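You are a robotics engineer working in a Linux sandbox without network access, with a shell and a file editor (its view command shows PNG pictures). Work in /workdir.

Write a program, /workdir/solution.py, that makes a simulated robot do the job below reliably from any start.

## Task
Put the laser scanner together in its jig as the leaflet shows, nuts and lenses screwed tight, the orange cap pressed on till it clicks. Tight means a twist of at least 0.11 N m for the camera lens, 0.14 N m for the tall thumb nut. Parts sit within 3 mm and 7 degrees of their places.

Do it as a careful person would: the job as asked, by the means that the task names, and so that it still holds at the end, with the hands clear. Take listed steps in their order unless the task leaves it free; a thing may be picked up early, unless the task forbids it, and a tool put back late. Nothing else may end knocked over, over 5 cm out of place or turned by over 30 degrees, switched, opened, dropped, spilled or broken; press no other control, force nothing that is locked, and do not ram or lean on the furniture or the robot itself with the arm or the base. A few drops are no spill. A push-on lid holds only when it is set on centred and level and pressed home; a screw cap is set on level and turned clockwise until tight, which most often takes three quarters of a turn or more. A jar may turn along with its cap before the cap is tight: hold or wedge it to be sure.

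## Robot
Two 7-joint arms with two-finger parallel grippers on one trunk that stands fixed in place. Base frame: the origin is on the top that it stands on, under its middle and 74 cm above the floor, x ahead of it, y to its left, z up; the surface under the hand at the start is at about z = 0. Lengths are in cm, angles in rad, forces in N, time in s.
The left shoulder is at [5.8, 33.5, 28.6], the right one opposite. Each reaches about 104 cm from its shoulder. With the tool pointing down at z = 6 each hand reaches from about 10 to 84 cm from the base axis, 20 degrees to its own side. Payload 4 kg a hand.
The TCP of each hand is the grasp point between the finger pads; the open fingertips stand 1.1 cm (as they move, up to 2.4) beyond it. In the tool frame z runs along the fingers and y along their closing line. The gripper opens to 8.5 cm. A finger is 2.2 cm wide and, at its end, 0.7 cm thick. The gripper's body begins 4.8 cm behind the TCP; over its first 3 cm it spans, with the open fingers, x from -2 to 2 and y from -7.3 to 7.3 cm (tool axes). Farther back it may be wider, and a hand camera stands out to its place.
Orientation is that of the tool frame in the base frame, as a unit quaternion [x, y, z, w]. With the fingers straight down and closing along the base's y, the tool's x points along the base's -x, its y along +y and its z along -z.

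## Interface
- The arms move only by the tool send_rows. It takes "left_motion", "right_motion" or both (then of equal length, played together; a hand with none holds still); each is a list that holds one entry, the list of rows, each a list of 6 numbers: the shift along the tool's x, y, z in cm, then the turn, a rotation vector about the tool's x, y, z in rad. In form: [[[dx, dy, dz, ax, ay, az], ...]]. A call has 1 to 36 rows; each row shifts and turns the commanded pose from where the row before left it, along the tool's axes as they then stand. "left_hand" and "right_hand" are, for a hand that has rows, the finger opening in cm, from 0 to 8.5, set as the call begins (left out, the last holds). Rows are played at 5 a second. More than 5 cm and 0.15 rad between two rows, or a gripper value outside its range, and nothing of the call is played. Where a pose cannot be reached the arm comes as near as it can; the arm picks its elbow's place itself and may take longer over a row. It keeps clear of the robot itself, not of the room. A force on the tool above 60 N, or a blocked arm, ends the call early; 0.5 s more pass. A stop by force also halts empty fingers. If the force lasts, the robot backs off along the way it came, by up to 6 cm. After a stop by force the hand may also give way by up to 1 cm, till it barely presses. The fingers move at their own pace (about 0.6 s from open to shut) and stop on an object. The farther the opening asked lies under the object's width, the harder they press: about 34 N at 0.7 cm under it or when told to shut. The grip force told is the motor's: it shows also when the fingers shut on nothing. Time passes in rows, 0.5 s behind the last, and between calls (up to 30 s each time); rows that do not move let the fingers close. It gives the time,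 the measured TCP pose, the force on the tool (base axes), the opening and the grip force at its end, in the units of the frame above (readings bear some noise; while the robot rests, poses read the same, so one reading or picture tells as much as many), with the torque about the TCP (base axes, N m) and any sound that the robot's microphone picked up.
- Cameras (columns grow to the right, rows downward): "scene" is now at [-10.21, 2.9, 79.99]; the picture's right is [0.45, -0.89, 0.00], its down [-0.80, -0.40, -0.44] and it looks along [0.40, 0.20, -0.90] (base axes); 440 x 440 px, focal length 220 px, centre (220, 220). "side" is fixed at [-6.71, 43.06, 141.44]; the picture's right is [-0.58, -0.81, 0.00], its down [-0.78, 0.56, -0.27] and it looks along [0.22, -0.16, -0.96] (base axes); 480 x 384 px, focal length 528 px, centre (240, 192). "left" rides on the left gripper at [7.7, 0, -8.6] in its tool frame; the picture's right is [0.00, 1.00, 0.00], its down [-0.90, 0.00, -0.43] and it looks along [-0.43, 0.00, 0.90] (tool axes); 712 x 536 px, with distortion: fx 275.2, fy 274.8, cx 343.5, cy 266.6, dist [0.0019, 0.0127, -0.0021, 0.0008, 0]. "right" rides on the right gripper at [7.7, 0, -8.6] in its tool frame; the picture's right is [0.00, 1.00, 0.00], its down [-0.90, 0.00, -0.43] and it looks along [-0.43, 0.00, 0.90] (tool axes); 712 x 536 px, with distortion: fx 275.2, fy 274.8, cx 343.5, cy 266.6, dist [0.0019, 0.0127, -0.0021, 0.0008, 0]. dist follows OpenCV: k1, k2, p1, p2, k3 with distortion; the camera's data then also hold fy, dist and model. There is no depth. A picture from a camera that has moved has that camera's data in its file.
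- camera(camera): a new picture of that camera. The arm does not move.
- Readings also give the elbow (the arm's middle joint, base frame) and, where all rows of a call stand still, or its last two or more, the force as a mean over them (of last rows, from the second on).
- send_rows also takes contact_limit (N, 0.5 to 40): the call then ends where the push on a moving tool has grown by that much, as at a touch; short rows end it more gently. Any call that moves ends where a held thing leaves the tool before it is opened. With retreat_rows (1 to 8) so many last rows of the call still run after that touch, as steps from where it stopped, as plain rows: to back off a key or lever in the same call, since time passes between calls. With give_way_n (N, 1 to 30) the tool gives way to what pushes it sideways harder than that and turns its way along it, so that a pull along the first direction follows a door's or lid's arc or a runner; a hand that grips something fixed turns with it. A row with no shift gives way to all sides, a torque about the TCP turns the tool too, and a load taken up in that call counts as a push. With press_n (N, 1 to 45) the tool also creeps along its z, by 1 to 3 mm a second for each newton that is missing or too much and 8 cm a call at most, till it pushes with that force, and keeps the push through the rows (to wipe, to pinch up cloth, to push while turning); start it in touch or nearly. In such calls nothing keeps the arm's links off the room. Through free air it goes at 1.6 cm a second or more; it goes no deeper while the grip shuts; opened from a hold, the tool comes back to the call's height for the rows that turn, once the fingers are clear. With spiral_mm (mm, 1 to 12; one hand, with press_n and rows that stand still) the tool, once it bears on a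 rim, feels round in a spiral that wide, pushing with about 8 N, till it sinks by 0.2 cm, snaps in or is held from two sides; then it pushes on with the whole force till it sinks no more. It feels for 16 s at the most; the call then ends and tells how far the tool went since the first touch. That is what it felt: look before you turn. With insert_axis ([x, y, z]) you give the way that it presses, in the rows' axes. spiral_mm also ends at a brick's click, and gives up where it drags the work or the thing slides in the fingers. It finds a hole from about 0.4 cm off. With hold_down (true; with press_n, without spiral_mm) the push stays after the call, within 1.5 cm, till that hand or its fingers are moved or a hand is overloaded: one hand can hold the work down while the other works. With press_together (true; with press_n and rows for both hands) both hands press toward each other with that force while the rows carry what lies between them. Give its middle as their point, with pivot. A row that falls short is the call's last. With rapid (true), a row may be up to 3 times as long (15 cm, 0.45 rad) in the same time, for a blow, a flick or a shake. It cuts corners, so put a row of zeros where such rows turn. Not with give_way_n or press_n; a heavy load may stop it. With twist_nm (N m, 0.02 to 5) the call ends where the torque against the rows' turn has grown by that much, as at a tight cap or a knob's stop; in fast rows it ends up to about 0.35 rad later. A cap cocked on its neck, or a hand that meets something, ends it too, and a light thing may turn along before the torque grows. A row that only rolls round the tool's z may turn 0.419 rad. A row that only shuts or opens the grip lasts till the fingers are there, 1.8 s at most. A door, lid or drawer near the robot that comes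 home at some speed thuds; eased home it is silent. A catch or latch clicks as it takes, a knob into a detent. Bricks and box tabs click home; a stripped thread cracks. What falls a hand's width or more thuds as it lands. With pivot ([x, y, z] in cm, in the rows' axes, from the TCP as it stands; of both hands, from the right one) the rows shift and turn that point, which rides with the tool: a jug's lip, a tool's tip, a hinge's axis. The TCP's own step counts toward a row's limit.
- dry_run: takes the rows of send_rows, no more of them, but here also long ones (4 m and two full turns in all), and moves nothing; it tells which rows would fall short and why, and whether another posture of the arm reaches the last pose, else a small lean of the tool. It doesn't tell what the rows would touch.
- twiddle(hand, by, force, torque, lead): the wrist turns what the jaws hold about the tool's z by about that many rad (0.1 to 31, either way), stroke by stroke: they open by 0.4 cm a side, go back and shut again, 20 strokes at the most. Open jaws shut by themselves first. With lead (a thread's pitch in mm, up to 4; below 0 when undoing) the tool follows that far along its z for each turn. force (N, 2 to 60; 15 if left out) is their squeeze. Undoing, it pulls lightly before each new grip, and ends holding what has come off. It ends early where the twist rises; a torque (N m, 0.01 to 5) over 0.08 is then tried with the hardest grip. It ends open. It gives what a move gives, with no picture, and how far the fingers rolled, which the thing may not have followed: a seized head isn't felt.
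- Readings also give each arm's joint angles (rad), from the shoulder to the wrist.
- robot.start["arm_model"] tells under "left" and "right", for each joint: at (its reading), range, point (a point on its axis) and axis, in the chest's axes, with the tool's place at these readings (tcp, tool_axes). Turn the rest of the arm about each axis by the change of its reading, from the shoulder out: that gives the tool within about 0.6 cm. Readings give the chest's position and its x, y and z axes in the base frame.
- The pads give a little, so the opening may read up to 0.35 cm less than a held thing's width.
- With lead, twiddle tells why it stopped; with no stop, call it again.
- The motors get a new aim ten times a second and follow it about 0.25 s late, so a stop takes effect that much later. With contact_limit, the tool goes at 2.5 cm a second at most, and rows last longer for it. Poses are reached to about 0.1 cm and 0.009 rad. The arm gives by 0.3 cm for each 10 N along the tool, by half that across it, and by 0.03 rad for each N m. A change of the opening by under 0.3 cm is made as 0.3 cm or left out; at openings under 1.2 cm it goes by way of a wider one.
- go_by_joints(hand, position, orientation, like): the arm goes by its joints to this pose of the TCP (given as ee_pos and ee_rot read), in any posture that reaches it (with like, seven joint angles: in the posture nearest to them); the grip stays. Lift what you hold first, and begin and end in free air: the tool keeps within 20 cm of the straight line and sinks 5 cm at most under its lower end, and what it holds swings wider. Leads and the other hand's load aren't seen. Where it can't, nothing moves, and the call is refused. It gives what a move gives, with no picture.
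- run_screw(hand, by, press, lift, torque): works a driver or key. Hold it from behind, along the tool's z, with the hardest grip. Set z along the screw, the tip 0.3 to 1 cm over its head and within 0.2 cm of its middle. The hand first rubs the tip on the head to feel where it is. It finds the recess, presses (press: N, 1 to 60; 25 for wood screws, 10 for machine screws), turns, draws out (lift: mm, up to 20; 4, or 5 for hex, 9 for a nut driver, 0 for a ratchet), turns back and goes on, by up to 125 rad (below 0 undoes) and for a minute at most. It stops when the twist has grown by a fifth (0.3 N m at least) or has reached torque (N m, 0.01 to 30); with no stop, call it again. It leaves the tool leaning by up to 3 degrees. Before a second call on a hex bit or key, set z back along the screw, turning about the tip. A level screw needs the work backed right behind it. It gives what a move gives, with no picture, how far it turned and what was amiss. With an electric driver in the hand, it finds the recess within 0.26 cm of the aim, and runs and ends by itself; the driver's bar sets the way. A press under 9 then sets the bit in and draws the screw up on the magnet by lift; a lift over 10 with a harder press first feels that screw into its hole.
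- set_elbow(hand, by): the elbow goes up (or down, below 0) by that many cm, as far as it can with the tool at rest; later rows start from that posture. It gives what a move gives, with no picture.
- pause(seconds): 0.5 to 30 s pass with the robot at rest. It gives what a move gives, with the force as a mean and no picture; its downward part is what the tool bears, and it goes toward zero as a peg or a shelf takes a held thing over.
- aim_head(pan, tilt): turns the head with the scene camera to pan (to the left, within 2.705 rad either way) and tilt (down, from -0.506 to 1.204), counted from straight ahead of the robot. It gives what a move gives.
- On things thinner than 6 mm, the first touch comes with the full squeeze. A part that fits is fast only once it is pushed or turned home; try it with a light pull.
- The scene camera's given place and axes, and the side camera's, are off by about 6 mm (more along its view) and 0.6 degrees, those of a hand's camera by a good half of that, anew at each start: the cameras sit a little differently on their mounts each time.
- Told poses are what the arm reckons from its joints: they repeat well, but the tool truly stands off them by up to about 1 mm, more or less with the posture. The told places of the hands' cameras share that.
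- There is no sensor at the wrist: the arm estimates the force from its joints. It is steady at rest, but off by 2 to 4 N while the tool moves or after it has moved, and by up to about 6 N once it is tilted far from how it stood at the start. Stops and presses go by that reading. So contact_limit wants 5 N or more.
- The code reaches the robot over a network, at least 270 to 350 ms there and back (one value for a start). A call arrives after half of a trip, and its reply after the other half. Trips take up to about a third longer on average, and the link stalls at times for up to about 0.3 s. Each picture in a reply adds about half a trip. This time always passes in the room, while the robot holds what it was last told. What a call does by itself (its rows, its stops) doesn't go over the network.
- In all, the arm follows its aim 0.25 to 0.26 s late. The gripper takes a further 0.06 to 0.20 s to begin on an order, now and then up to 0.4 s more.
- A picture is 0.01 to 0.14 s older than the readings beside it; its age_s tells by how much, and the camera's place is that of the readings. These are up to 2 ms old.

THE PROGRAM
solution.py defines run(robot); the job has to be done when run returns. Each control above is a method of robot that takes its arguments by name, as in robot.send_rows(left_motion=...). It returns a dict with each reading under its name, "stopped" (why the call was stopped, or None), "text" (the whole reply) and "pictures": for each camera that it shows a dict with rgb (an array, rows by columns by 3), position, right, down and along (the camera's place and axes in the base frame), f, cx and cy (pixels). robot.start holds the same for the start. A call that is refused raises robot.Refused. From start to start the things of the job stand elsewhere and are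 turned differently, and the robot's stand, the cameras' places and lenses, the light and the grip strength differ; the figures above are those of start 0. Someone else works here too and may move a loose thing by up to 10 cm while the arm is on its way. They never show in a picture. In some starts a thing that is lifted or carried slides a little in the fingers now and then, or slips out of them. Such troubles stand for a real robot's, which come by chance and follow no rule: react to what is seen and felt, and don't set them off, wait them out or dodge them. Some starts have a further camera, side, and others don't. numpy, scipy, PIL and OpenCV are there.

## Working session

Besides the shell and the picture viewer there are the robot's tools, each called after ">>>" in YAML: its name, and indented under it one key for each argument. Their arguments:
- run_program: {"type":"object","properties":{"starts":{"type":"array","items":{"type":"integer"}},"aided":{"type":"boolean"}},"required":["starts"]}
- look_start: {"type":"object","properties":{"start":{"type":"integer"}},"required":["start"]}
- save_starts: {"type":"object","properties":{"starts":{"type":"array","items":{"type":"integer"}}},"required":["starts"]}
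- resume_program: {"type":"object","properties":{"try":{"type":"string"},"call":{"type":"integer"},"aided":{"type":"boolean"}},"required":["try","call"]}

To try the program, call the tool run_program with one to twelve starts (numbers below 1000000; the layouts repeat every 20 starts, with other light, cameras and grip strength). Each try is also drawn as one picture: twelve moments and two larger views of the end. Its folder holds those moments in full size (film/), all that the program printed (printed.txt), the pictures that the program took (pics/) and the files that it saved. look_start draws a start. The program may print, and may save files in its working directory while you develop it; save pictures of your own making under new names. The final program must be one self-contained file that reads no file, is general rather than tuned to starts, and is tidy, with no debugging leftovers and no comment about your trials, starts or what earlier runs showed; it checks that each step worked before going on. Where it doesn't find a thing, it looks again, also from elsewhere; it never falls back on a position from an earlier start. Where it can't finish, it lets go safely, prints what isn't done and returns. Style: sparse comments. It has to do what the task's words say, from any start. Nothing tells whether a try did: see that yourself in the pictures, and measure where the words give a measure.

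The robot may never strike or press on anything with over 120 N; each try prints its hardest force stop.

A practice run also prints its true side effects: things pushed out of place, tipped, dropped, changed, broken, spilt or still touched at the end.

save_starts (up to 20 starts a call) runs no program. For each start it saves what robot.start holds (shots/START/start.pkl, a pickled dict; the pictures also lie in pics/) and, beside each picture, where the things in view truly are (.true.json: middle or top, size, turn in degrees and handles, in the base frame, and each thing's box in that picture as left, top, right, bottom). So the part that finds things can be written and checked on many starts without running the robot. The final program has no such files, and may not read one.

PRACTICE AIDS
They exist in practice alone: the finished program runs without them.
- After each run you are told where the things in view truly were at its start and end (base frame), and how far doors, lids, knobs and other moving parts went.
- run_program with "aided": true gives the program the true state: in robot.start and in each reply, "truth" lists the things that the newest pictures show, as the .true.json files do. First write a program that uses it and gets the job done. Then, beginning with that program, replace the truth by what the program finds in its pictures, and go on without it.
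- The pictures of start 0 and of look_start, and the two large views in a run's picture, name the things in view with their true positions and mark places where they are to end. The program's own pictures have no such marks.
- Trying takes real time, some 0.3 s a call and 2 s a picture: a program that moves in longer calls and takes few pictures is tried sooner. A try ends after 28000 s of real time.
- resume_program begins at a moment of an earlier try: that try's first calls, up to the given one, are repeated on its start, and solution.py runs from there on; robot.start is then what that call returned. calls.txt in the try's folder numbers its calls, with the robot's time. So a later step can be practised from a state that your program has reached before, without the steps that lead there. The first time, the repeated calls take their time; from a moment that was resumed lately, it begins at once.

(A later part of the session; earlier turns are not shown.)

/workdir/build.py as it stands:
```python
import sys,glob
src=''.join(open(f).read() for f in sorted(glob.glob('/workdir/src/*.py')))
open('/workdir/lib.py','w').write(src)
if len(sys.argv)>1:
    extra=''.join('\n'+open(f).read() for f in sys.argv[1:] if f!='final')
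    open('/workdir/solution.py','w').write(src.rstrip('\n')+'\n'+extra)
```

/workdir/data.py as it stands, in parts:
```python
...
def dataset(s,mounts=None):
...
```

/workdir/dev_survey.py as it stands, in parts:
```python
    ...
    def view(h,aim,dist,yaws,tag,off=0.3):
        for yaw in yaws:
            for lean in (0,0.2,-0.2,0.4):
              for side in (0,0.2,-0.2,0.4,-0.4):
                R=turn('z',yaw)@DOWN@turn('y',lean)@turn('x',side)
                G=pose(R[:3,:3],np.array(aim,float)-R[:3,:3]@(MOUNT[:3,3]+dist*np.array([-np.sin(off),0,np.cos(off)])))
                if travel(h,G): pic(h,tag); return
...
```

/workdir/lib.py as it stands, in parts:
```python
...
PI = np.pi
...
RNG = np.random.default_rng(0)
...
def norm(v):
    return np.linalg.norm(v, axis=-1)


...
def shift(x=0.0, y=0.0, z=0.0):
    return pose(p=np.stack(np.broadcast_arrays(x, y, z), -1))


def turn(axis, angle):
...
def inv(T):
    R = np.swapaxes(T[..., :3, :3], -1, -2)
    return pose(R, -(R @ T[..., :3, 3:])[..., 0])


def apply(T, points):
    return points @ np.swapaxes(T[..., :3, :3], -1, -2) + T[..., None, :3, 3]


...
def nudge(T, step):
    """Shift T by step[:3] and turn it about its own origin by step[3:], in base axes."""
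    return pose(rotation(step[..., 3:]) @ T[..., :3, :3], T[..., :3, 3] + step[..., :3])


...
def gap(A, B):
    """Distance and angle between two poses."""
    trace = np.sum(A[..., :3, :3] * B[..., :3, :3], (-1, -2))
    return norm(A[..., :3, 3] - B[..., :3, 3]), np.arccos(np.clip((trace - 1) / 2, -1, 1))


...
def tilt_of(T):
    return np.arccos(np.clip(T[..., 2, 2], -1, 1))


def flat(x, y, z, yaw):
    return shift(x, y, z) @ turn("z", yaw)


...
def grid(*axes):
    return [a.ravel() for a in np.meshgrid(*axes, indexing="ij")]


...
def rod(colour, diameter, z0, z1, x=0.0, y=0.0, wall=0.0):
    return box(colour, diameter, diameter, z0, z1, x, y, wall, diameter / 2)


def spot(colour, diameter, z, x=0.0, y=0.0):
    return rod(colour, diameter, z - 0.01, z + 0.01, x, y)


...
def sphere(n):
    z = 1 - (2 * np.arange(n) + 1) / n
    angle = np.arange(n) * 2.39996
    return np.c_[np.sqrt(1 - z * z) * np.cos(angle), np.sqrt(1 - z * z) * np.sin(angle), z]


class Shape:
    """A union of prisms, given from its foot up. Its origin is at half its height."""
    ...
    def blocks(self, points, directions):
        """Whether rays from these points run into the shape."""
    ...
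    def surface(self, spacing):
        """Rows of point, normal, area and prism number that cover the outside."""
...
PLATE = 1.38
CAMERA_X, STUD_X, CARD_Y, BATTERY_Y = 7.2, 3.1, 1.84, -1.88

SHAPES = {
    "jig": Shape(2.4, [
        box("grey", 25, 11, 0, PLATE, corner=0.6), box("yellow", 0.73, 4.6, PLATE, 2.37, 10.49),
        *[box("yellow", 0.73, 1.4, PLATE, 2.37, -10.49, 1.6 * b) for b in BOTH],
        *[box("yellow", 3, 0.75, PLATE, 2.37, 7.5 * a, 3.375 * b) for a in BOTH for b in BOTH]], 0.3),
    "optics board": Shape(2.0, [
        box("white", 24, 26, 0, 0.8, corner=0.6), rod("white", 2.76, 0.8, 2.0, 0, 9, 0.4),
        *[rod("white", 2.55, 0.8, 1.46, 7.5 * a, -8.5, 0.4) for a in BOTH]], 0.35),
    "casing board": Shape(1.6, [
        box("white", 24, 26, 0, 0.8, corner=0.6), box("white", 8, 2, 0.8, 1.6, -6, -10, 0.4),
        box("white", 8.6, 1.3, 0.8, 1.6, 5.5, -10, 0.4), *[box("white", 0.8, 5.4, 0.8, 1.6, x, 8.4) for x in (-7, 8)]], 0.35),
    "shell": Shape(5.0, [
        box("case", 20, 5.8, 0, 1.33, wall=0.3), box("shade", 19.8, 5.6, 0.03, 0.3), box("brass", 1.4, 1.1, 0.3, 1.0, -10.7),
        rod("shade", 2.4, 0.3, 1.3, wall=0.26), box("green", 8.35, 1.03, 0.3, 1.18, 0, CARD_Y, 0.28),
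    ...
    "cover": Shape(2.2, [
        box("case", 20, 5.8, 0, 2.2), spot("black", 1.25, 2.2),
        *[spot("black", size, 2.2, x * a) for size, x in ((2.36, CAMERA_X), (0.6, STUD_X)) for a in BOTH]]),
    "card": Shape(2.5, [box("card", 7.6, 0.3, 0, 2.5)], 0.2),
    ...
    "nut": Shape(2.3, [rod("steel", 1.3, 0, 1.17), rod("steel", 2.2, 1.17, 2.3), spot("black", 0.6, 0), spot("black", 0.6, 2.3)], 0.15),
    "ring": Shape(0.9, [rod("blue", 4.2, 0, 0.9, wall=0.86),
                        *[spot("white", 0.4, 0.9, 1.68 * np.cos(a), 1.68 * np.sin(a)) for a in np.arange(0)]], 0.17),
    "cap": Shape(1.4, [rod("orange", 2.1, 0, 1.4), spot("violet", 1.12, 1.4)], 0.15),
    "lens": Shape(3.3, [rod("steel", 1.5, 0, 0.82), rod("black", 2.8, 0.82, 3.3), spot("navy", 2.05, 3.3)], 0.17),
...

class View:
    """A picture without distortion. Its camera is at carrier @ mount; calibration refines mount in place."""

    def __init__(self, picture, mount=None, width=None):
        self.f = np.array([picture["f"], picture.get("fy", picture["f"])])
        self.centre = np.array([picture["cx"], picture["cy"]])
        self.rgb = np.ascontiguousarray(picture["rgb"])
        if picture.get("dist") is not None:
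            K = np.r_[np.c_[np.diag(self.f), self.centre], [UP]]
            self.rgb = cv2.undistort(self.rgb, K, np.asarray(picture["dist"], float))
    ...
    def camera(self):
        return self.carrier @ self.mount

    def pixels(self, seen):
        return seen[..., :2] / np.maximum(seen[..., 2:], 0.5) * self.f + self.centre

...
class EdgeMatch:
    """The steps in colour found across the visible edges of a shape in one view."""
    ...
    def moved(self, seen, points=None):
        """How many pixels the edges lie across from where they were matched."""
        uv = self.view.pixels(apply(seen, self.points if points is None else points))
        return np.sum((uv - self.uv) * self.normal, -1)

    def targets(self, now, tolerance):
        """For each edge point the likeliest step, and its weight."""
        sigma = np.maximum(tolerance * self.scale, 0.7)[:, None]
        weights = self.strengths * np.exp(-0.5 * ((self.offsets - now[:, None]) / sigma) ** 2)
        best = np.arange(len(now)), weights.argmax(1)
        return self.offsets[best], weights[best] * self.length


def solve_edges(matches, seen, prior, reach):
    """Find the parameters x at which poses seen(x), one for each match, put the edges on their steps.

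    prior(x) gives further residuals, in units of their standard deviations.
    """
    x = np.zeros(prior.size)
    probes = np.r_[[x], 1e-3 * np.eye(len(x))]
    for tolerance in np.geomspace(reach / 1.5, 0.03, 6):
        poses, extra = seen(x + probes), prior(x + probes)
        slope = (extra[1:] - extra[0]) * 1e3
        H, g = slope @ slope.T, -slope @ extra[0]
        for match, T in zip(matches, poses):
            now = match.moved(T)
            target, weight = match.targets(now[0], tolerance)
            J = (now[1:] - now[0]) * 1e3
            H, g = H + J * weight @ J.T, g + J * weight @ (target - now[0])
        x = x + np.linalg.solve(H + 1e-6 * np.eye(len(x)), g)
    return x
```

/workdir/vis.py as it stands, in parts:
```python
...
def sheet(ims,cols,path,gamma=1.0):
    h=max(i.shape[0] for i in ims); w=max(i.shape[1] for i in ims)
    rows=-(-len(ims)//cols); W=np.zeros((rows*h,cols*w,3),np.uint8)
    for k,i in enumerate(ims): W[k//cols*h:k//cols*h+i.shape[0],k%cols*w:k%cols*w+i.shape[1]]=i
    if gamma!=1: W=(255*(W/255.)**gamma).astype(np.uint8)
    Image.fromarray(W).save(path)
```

```bash
cd /workdir && python - <<'EOF'
import re
s=open('src/d_parts.py').read()
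s=s.replace('''    "ring": Shape(0.9, [rod("blue", 4.2, 0, 0.9, wall=0.86),
                        *[spot("white", 0.4, 0.9, 1.68 * np.cos(a), 1.68 * np.sin(a)) for a in np.arange(0)]], 0.17),
''','''    "ring": Shape(0.9, [rod("blue", 4.2, 0, 0.9, wall=0.86)], 0.17),
''').replace('spot("black", 1.25, 2.2)','spot("hole", 1.25, 2.2)').replace('spot("black", size, 2.2','spot("hole", size, 2.2')
s=s.replace('''CAMERA_X, STUD_X, CARD_Y, BATTERY_Y = 7.2, 3.1, 1.84, -1.88
''','''CAMERA_X, STUD_X, CARD_Y, BATTERY_Y = 7.2, 3.1, 1.84, -1.88

# Red and blue less green in percent, the slant of their scatter, its length and width; log brightness, its scatter.
COLOURS = {
    "mat": (-8.9, -2.0, 0.34, 0.8, 0.3, 6.18, 0.2), "white": (-0.9, 0.4, 0.11, 0.5, 0.3, 6.47, 0.24),
    "grey": (-1.5, 2.0, 2.81, 0.6, 0.5, 6.28, 0.2), "steel": (-1.4, 1.4, 0.07, 0.9, 0.7, 6.21, 0.27),
    "case": (-2.4, 1.9, 2.73, 0.9, 0.5, 5.93, 0.34), "shade": (-3.9, 3.4, 2.97, 2.6, 1.9, 5.07, 0.51),
    "black": (-1.6, 3.1, 1.71, 2.0, 1.3, 5.1, 0.45), "hole": (-3.4, 1.9, 0.14, 2.6, 2.2, 4.3, 0.42),
    "navy": (-3.4, 12.3, 1.82, 5.5, 0.8, 5.48, 0.31), "yellow": (6.1, -23.6, 1.76, 6.3, 0.8, 6.21, 0.25),
    "card": (-19.9, -10.6, 0.53, 9.2, 1.4, 5.24, 0.5), "green": (-29.9, -17.4, 0.54, 8.8, 1.2, 5.5, 0.44),
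    "teal": (-23.4, 1.4, 3.13, 6.4, 0.7, 5.75, 0.42), "brass": (4.8, -18.2, 1.72, 7.9, 3.5, 5.74, 0.43),
    "orange": (19.3, -11.4, 2.39, 7.4, 1.4, 5.98, 0.3), "violet": (0.0, 29.5, 2.0, 8.5, 2.3, 5.93, 0.2),
    "red": (35.2, -1.1, 3.09, 11.0, 0.9, 5.68, 0.25), "blue": (-9.4, 18.2, 2.13, 6.4, 1.1, 5.99, 0.36)}
MAT_RGB = np.array([125, 170, 160])
''')
s+='''
EYES = sphere(120)
FACES = np.array([np.eye(4), turn("x", PI), *[turn("x", PI / 2) @ turn("z", k * PI / 2) for k in range(4)]])


def draw(weights, n):
    """Evenly spread picks in proportion to the weights."""
    total = np.cumsum(weights)
    return np.searchsorted(total, (np.arange(n) + 0.5) / n * total[-1])


class Kind:
    """A shape with its turns that look alike (spin 0: round) and the odds of resting on each face."""

    def __init__(self, name, spin, faces=(1, 0, 0, 0, 0, 0), leans=0.6):
        self.name, self.spin, self.faces, self.leans = name, spin, np.array(faces) / sum(faces), leans
        self.shape = shape = SHAPES[name]
        self.skin = skin = shape.surface(0.17)
        self.hull = skin[draw(skin[:, 6] * (1 + 3 * (skin[:, 5] < 0)), int(100 + 30 * shape.radius)), :3]
        colour = np.array([list(COLOURS).index(c) for c in shape.colours])[skin[:, 7].astype(int)]
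        area = skin[:, 6] * ((skin[:, 5] > -1) | (self.faces[0] < 1))
        chosen = draw(area / np.sqrt(np.bincount(colour, area)[colour]), 160)
        self.points, self.colour = np.float32(skin[chosen, :3]), colour[chosen]
        normals = skin[chosen, 3:6]
        self.weights = self._visible(self.points + 0.02 * normals) * np.maximum(EYES @ normals.T, 0, dtype=np.float32)
        self.weights /= self.weights.sum(1).max()

    def _visible(self, points):
        return np.array([~self.shape.blocks(points, eye) for eye in EYES])

    def orientations(self, n):
        lean = RNG.uniform(0, self.leans, n) * (RNG.random(n) < 0.4)
        yaws = turn("z", RNG.uniform(0, 2 * PI, (2, n)))
        return yaws[0] @ turn("x", lean) @ yaws[1] @ FACES[RNG.choice(6, n, p=self.faces)]


TUMBLES = (10, 3, 2, 2, 2, 2)
KINDS = {kind.name: kind for kind in [
    Kind("jig", 1, leans=0), Kind("optics board", 1, leans=0), Kind("casing board", 1, leans=0),
    Kind("shell", 1, leans=0.5), Kind("cover", 2, leans=0.3), Kind("card", 2, (3, 0, 1, 0, 1, 0)),
    Kind("battery", 2, (4, 0, 4, 1, 0, 0)), Kind("laser", 0, TUMBLES), Kind("ring", 0), Kind("cap", 0, TUMBLES),
    Kind("lens", 0, TUMBLES), Kind("camera", 4, TUMBLES), Kind("nut", 0, TUMBLES)]}


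class Thing:
    def __init__(self, kind, T):
        self.kind, self.T = kind, T

    @property
    def place(self):
        return self.T[:3, 3]


class Relief:
    """The heights of things over the table."""
    CELL, CORNER, SIZE = 0.2, np.array([-15.0, -90.0]), (520, 1000)

    def __init__(self, things):
        self.heights = np.zeros(self.SIZE, np.float32)
        for thing in things:
            points = apply(thing.T, thing.kind.skin[:, :3])
            np.maximum.at(self.heights.reshape(-1), self.cells(points), np.float32(points[:, 2]))
        self.heights = cv2.morphologyEx(self.heights, cv2.MORPH_CLOSE, np.ones((3, 3)))
        self.grown = {}

    def cells(self, points):
        i, j = (np.clip((points[..., k] - self.CORNER[k]) / self.CELL, 0, self.SIZE[k] - 1).astype(int) for k in (0, 1))
        return i * self.SIZE[1] + j

    def clearance(self, points, margin):
        """The least height of each set of points over the things, widened by the margin (below 0: narrowed)."""
        if margin not in self.grown:
            disc = cv2.getStructuringElement(cv2.MORPH_ELLIPSE, (2 * round(abs(margin) / self.CELL) + 1,) * 2)
            self.grown[margin] = (cv2.dilate if margin > 0 else cv2.erode)(self.heights, disc)
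        return (points[..., 2] - self.grown[margin].take(self.cells(points))).min(-1)
'''
open('src/d_parts.py','w').write(s)

s=open('src/e_vision.py').read()
s=s.replace('''class View:
''','''def colour_odds():
    """For each colour code, the log likelihood of each colour against that of a pixel at large."""
    a, b, light = grid(*[1.5 * np.sinh((np.arange(56) - 27.5) / 6.2)] * 2, 3.85 + np.arange(32) / 10)
    density = []
    for a0, b0, slant, length, width, level, scatter in COLOURS.values():
        z = (a - a0 + 1j * (b - b0)) * np.exp(-1j * slant)
        chroma = (1 + ((z.real / length) ** 2 + (z.imag / width) ** 2) / 4) ** -3 / (length * width)
        density.append(chroma * (1 + ((light - level) / scatter) ** 2 / 8) ** -4.5 / scatter)
    anything = 0.4 * density[0] + 0.4 * density[1] + 0.2 * np.mean(density, 0) + 2e-4
    return np.float32(np.log(np.array(density) / anything))


ODDS = colour_odds()


def colour_codes(rgb):
    """Code the pixels by colour, with the green mat as the measure of light and cast."""
    r, g, b = sample = np.float32(rgb[:rgb.shape[0] * 2 // 3:4, ::4]).reshape(-1, 3).T
    mat = (g > 1.1 * r) & (g < 1.9 * r) & (g > b) & (g > 60) & (g < 250)
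    gain = MAT_RGB / np.median(sample[:, mat], 1) if mat.mean() > 0.03 else np.ones(3)
    r, g, b = np.moveaxis(np.float32(cv2.blur(rgb, (2, 2), anchor=(0, 0)) * 0 + rgb) * np.float32(gain), -1, 0)
    burnt = (rgb[..., 1] > 251) & (rgb[..., 0] > 225)
    total = r + g + b + 45
    i, j = (np.clip(np.arcsinh(np.where(burnt, white, 100 * (c - g) / total) / 1.5) * 6.2 + 28, 0, 55).astype(np.int32)
            for c, white in zip((r, b), COLOURS["white"]))
    return (i * 56 + j) * 32 + np.clip(np.log(total) * 10 - 38, 0, 31).astype(np.int32)


class View:
'''.replace("cv2.blur(rgb, (2, 2), anchor=(0, 0)) * 0 + rgb","rgb"))
s+='''

# ---------------------------------------------------------------- finding things

class Evidence:
    """How much more each pixel of a view looks like a kind's colours than like what is known to be there."""

    def __init__(self, view, kind, known):
        self.view, self.kind = view, kind
        codes = colour_codes(view.rgb)
        explained = np.zeros(codes.shape, np.float32)
        for thing in known:
            seen = apply(inv(view.camera) @ thing.T, thing.kind.hull)
            if seen[:, 2].min() > 3 and not thing.kind.name.endswith("board"):
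                mask, hull = np.zeros(codes.shape, np.uint8), cv2.convexHull(np.int32(view.pixels(seen)))
                cv2.polylines(cv2.fillConvexPoly(mask, hull, 1), [hull], True, 1, 5)
                inside = np.nonzero(mask)
                odds = ODDS[np.unique(thing.kind.colour)[:, None], codes[inside]].max(0) + 1
                explained[inside] = np.maximum(explained[inside], odds)
        self.colours, self.layer = np.unique(kind.colour, return_inverse=True)
        self.maps = np.array([np.tanh((ODDS[c].take(codes) - explained) / 2 + 0.15) * view.clear for c in self.colours], np.float16)
        self.matrix = np.float32(np.c_[np.diag([*view.f, 1])[:, :2], [*view.centre + 0.5, 1]] @ inv(view.camera)[:3])

    def score(self, T):
        T = np.float32(T)
        eye = (np.float32(self.view.camera[:3, 3]) - T[:, :3, 3])[:, None] @ T[:, :3, :3]
        weights = self.kind.weights[(eye[:, 0] @ np.float32(EYES.T)).argmax(1)]
        P = self.matrix @ T
        x, y, z = np.moveaxis((P[..., :3].reshape(-1, 3) @ self.kind.points.T).reshape(len(T), 3, -1) + P[..., 3:], 1, 0)
        _, rows, columns = self.maps.shape
        z = np.maximum(z, 0.01)
        u, v = np.clip(x / z, 0, columns - 1).astype(np.int32), np.clip(y / z, 0, rows - 1).astype(np.int32)
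        return np.sum(weights * self.maps.take((self.layer * rows + v) * columns + u), 1)

    def guesses(self, n, relief):
        """Poses at rest that put some point of the kind on some pixel of that point's colour."""
        kind = self.kind
        likely = np.maximum(np.float32(self.maps[:, ::2, ::2]), 0) ** 3
        likely /= np.sqrt(likely.sum((1, 2), keepdims=True) + 20)
        layer, v, u = np.unravel_index(RNG.permutation(draw(likely.ravel() + 1e-9, n)), likely.shape)
        rays, eye = self.view.rays(2.0 * np.c_[u, v]), self.view.camera[:3, 3]
        T = kind.orientations(n)
        odds = kind.weights[((-rays[:, None] @ T[:, :3, :3])[:, 0] @ EYES.T).argmax(1)] + 1e-6
        point = kind.points[(odds * (self.layer == layer[:, None]) * RNG.random(odds.shape)).argmax(1)]
        offset, hull = (T[:, :3, :3] @ point[..., None])[..., 0], np.float32(T[:, :3, :3]) @ np.float32(kind.hull.T)
        T[:, 2, 3] = -hull[:, 2].min(1)
        for _ in range(2):
            reach = (T[:, 2, 3] + offset[:, 2] - eye[2]) / np.minimum(rays[:, 2], -0.1)
            T[:, :2, 3] = (eye + reach[:, None] * rays - offset)[:, :2]
            T[:, 2, 3] -= relief.clearance(np.swapaxes(hull, 1, 2) + np.float32(T[:, None, :3, 3]), -0.2)
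        return T


def distinct(T, scores, count, spacing):
    """The best poses that lie apart from each other, or differ much in their turn."""
    kept, order = [], np.argsort(-scores)[:40 * count]
    while len(order) and len(kept) < count:
        kept.append(order[0])
        distance, angle = gap(T[order], T[order[0]])
        order = order[(distance > spacing) | (angle > 0.8)]
    return T[kept]


def search(kind, views, known, allowed, count):
    """The likeliest poses of a kind in the views, by its colours."""
    relief, evidence = Relief(known), [Evidence(view, kind, known) for view in views]

    def score(T):
        height = relief.clearance(np.swapaxes(np.float32(T[:, :3, :3]) @ np.float32(kind.hull.T) + np.float32(T[:, :3, 3:]), 1, 2), -0.2)
        return sum(e.score(T) for e in evidence) - np.maximum(np.abs(height) - 0.3, 0) - 100 * ~allowed(T[:, :3, 3])

    T = np.concatenate([e.guesses(5000 // len(views), relief) for e in evidence])
    T, size = distinct(T, score(T), 60, kind.shape.radius / 2), kind.shape.radius
    for stage, reach in enumerate(np.geomspace(0.3 + size / 6, 0.08, 12)):
        spread = reach * np.array([1, 1, 0.4, *[min(1 / size, 2 / kind.shape.height) * (kind.leans > 0)] * 2, 1 / size])
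        steps = RNG.normal(size=(max(1200 // len(T), 30), len(T), 6)) * spread
        steps *= RNG.random(steps.shape) < 0.6
        steps[0] = 0
        tries = nudge(np.tile(T, (len(steps), 1, 1)), steps.reshape(-1, 6))
        scores = score(tries).reshape(len(steps), -1)
        T = distinct(tries[scores.argmax(0) * len(T) + np.arange(len(T))], scores.max(0), max(count, 40 - 4 * stage), size / 3)
    return T, evidence


def refine(kind, views, T, others=(), sigma=(0.4, 0.4, 0.4, 0.3, 0.3, 0.3), reaches=(0.3, 0.15, 0.08)):
    """Fit a pose to the edges in the views. Returns it with the share of its edges that are borne out."""
    sigma, total = np.array(sigma), np.zeros(6)
    others = [(other.kind.shape, other.T) for other in others
              if norm(other.place - T[:3, 3]) < other.kind.shape.radius + kind.shape.radius + 3]
    for reach in reaches:
        matches = [EdgeMatch(view, kind.shape, T, reach, others) for view in views]
        step = solve_edges(matches, lambda x: [inv(view.camera) @ nudge(T, x) for view in views], sigma, total, reach)
        T, total = nudge(T, step), total + step
    found = sum(m.targets(m.moved(inv(m.view.camera) @ T), 0.03)[1].sum() for m in matches)
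    return T, found / (sum(m.length.sum() for m in matches) + 5)
'''
s=s.replace('''def solve_edges(matches, seen, prior, reach):
    """Find the parameters x at which poses seen(x), one for each match, put the edges on their steps.

    prior(x) gives further residuals, in units of their standard deviations.
    """
    x = np.zeros(prior.size)
    probes = np.r_[[x], 1e-3 * np.eye(len(x))]
    for tolerance in np.geomspace(reach / 1.5, 0.03, 6):
        poses, extra = seen(x + probes), prior(x + probes)
        slope = (extra[1:] - extra[0]) * 1e3
        H, g = slope @ slope.T, -slope @ extra[0]
        for match, T in zip(matches, poses):
''','''def solve_edges(matches, seen, sigma, spent, reach):
    """The parameters x at which the poses seen(x), one for each match, put the edges on their steps.

    spent + x is held near zero, with the standard deviations sigma.
    """
    x = np.zeros(len(sigma))
    probes = np.r_[[x], 1e-3 * np.eye(len(x))]
    for tolerance in np.geomspace(reach / 1.5, 0.03, 6):
        H, g = np.diag(sigma ** -2.0), -(spent + x) * sigma ** -2.0
        for match, T in zip(matches, seen(x + probes)):
''').replace("x = x + np.linalg.solve(H + 1e-6 * np.eye(len(x)), g)","x = x + np.linalg.solve(H, g)")
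open('src/e_vision.py','w').write(s)
EOF
python build.py && time python -c "
import lib
for k in lib.KINDS.values(): print(k.name,len(k.skin),len(k.hull))"
cat > t12.py <<'EOF'
from data import *
import sys,time
def truthpose(name,t):
    return flat(*t['centre'],np.radians(t['yaw']))@(shift(0.7) if name=='shell' else np.eye(4))
def test(s,names,verbose=True):
    V,T,M,tab=dataset(s); known=[]; out=[]
    for name,kind in KINDS.items():
        ts=T.get(name,[])
        if name not in names:
            known+=[Thing(kind,truthpose(name,t)) for t in ts if t['tilt']<10]; continue
        side='left' if name in('shell','cover','card','battery','casing board','jig') else 'right'
        vs=[v for v in V if v.tag=='survey' and v.side==side]
        t0=time.time()
        C,ev=search(kind,vs,known,lambda p:(p[:,0]<tab[0]-12)&(p[:,0]>0),8); t1=time.time()
        R=[]
        for X in C:
            X,sup=refine(kind,vs,X,known)
            col=np.array([e.score(X[None])[0] for e in ev]); R.append((col.sum(),sup,X))
        R.sort(key=lambda r:-r[0]*r[1]**2)
        txt=[]
        for col,sup,X in R[:5]:
            d=[norm(truthpose(name,t)[:3,3]-X[:3,3]) for t in ts] or [99]; k=int(np.argmin(d))
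            txt.append(f'[{col:.2f} {sup:.2f} d{d[k]:.1f} {np.degrees(tilt_of(X)):.0f}/{ts[k]["tilt"] if ts else 0}]')
        print(s,name[:7],f'{t1-t0:.1f}+{time.time()-t1:.1f}s',*txt)
        got=[]
        for r in R:
            if len(got)<len(ts) and all(norm(g.place-r[2][:3,3])>2 for g in got): got.append(Thing(kind,r[2]))
        known+=got
    return V,known
if __name__=='__main__':
    for s in map(int,sys.argv[1].split(',')): test(s,sys.argv[2].split(',') if len(sys.argv)>2 else list(KINDS))
EOF
python t12.py 0,12
```

```text
jig 25592 511
optics board 48443 631
casing board 50121 631
shell 18688 460
cover 12652 414
card 1658 220
battery 1986 212
laser 1060 173
ring 1552 190
cap 712 149
lens 1524 177
camera 2620 189
nut 836 158
0 jig 0.5+0.4s [1.41 0.59 d0.1 0/0] [1.30 0.61 d0.1 0/0] [0.09 0.14 d5.9 1/0] [0.07 0.04 d38.8 2/0] [0.03 0.06 d8.5 2/0]
0 optics  0.4+0.6s [1.19 0.71 d0.2 0/0] [1.23 0.20 d0.2 2/0] [1.17 0.21 d0.9 2/0] [0.33 0.20 d41.4 1/0] [0.42 0.14 d32.7 0/0]
0 casing  0.4+0.6s [0.23 0.30 d60.1 1/0] [0.36 0.16 d41.4 1/0] [0.30 0.14 d46.4 2/0] [0.21 0.17 d60.8 5/0] [0.15 0.20 d59.5 2/0]
0 shell 0.5+0.7s [1.70 0.51 d0.3 4/0] [0.05 0.27 d6.5 15/0] [0.02 0.25 d56.9 17/0] [0.16 0.05 d48.8 44/0] [0.03 0.04 d50.7 22/0]
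0 cover 0.4+0.4s [2.26 0.69 d0.1 0/0] [2.16 0.69 d0.1 0/0] [0.11 0.14 d7.0 4/0] [0.36 0.07 d40.4 18/0] [0.26 0.08 d42.7 10/0]
0 card 0.3+0.2s [1.18 0.45 d29.7 13/0] [1.01 0.45 d28.8 12/0] [0.75 0.50 d23.9 6/0] [0.90 0.43 d21.6 17/0] [0.67 0.41 d33.3 8/0]
0 battery 0.3+0.3s [1.39 0.67 d0.2 0/0] [1.36 0.36 d1.0 13/0] [1.10 0.38 d1.2 95/0] [1.14 0.33 d0.1 103/0] [1.02 0.31 d1.7 82/0]
0 laser 0.3+0.3s [2.88 0.69 d0.2 89/90] [2.81 0.68 d0.2 89/90] [2.79 0.68 d0.2 89/90] [2.88 0.66 d0.2 88/90] [0.83 0.14 d29.1 89/90]
0 ring 0.3+0.3s [1.64 0.76 d0.1 16/15] [1.64 0.76 d0.1 17/15] [1.68 0.73 d0.1 16/15] [1.70 0.49 d0.9 25/18] [1.47 0.51 d1.2 22/18]
0 cap 0.3+0.3s [2.82 0.76 d0.2 4/0] [2.79 0.76 d0.2 4/0] [2.78 0.76 d0.2 4/0] [2.77 0.76 d0.2 4/0] [2.77 0.76 d0.2 3/0]
0 lens 0.3+0.4s [3.20 0.66 d0.2 2/0] [3.16 0.66 d0.2 2/0] [2.98 0.67 d0.2 4/0] [3.05 0.63 d0.2 3/0] [2.07 0.73 d0.1 1/0]
0 camera 0.3+0.3s [2.00 0.18 d32.3 113/90] [2.04 0.18 d32.4 122/90] [2.13 0.15 d32.4 74/90] [2.06 0.16 d32.7 110/90] [2.14 0.15 d32.6 88/90]
0 nut 0.3+0.3s [1.91 0.16 d17.6 88/180] [1.91 0.13 d17.3 97/180] [1.85 0.13 d17.3 66/180] [1.79 0.12 d16.2 41/180] [1.84 0.12 d16.6 110/180]
12 jig 0.4+0.3s [1.41 0.63 d0.2 0/0] [0.83 0.22 d0.8 1/0] [0.17 0.17 d7.8 1/0] [0.14 0.12 d1.3 1/0] [0.00 0.06 d39.8 0/0]
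12 optics  0.4+0.6s [0.76 0.39 d0.3 1/0] [0.93 0.29 d0.9 0/0] [0.87 0.16 d0.9 2/0] [0.33 0.19 d42.4 1/0] [0.70 0.12 d1.0 1/0]
12 casing  0.4+0.7s [0.25 0.28 d2.2 1/0] [0.22 0.29 d0.4 0/0] [0.28 0.18 d34.5 0/0] [0.23 0.20 d36.6 1/0] [0.30 0.16 d35.4 1/0]
12 shell 0.5+0.6s [1.62 0.49 d0.3 22/25] [0.04 0.19 d65.0 5/25] [0.01 0.25 d65.9 38/25] [0.01 0.29 d59.7 6/25] [0.04 0.09 d51.9 40/25]
12 cover 0.4+0.5s [2.61 0.69 d0.2 0/0] [2.55 0.69 d0.2 0/0] [0.61 0.20 d6.7 0/0] [0.34 0.09 d37.0 14/0] [0.25 0.10 d37.2 3/0]
12 card 0.3+0.3s [1.02 0.35 d34.6 108/0] [0.79 0.34 d34.9 71/0] [1.16 0.27 d35.5 56/0] [0.88 0.23 d32.9 56/0] [1.03 0.21 d33.3 105/0]
12 battery 0.3+0.3s [1.56 0.55 d0.9 106/90] [1.81 0.47 d0.5 98/90] [1.56 0.50 d1.1 74/90] [0.83 0.41 d2.1 10/90] [1.15 0.30 d2.0 103/90]
12 laser 0.3+0.3s [2.28 0.66 d0.2 90/90] [2.16 0.66 d0.1 92/90] [2.25 0.65 d0.1 94/90] [2.20 0.65 d0.1 94/90] [0.84 0.37 d1.7 16/90]
12 ring 0.3+0.3s [3.54 0.74 d0.1 2/0] [3.50 0.74 d0.1 2/0] [3.45 0.73 d0.1 3/0] [3.55 0.71 d0.1 1/0] [1.64 0.71 d0.1 2/0]
12 cap 0.3+0.2s [2.82 0.77 d0.1 5/0] [2.79 0.77 d0.1 5/0] [2.78 0.77 d0.1 5/0] [2.76 0.77 d0.1 5/0] [1.15 0.73 d0.2 173/0]
12 lens 0.3+0.3s [1.65 0.73 d0.5 5/0] [1.64 0.43 d30.1 26/0] [1.59 0.42 d30.1 26/0] [1.45 0.42 d30.1 25/0] [1.48 0.33 d20.6 87/0]
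12 camera 0.3+0.4s [2.30 0.50 d0.1 1/0] [2.13 0.50 d0.1 1/0] [2.23 0.48 d0.1 2/0] [2.38 0.41 d0.4 8/0] [2.06 0.29 d1.0 48/0]
12 nut 0.3+0.3s [2.27 0.60 d0.1 6/0] [2.29 0.50 d0.3 12/0] [2.31 0.50 d0.3 13/0] [1.83 0.31 d8.7 172/0] [1.86 0.29 d8.5 163/0]
real	0m1.940s
user	0m2.026s
sys	0m0.091s
```

```bash
cd /workdir && cat > t13.py <<'EOF'
from data import *
V,T,M,tab=dataset(12)
vs=[v for v in V if v.tag=='survey']
ims=[]
for v,names in ((vs[0],('battery','card','camera')),(vs[2],('battery','card','casing board')),(vs[4],('camera','nut','lens'))):
    ims.append(cv2.resize(v.rgb,None,fx=.52,fy=.52,interpolation=cv2.INTER_AREA))
    for n in names:
        e=Evidence(v,KINDS[n],[]); m=np.float32(e.maps); m=np.stack([m[k%len(m)] for k in range(3)],-1)
        ims.append(cv2.resize(np.uint8(127+127*m),None,fx=.52,fy=.52,interpolation=cv2.INTER_AREA))
ims+=[cv2.resize(v.rgb,None,fx=.52,fy=.52,interpolation=cv2.INTER_AREA) for v in (vs[1],vs[3],vs[5],vs[6])]
vis.sheet(ims,4,'v/a.png')
EOF
python t13.py
```

```text
(no output)
```

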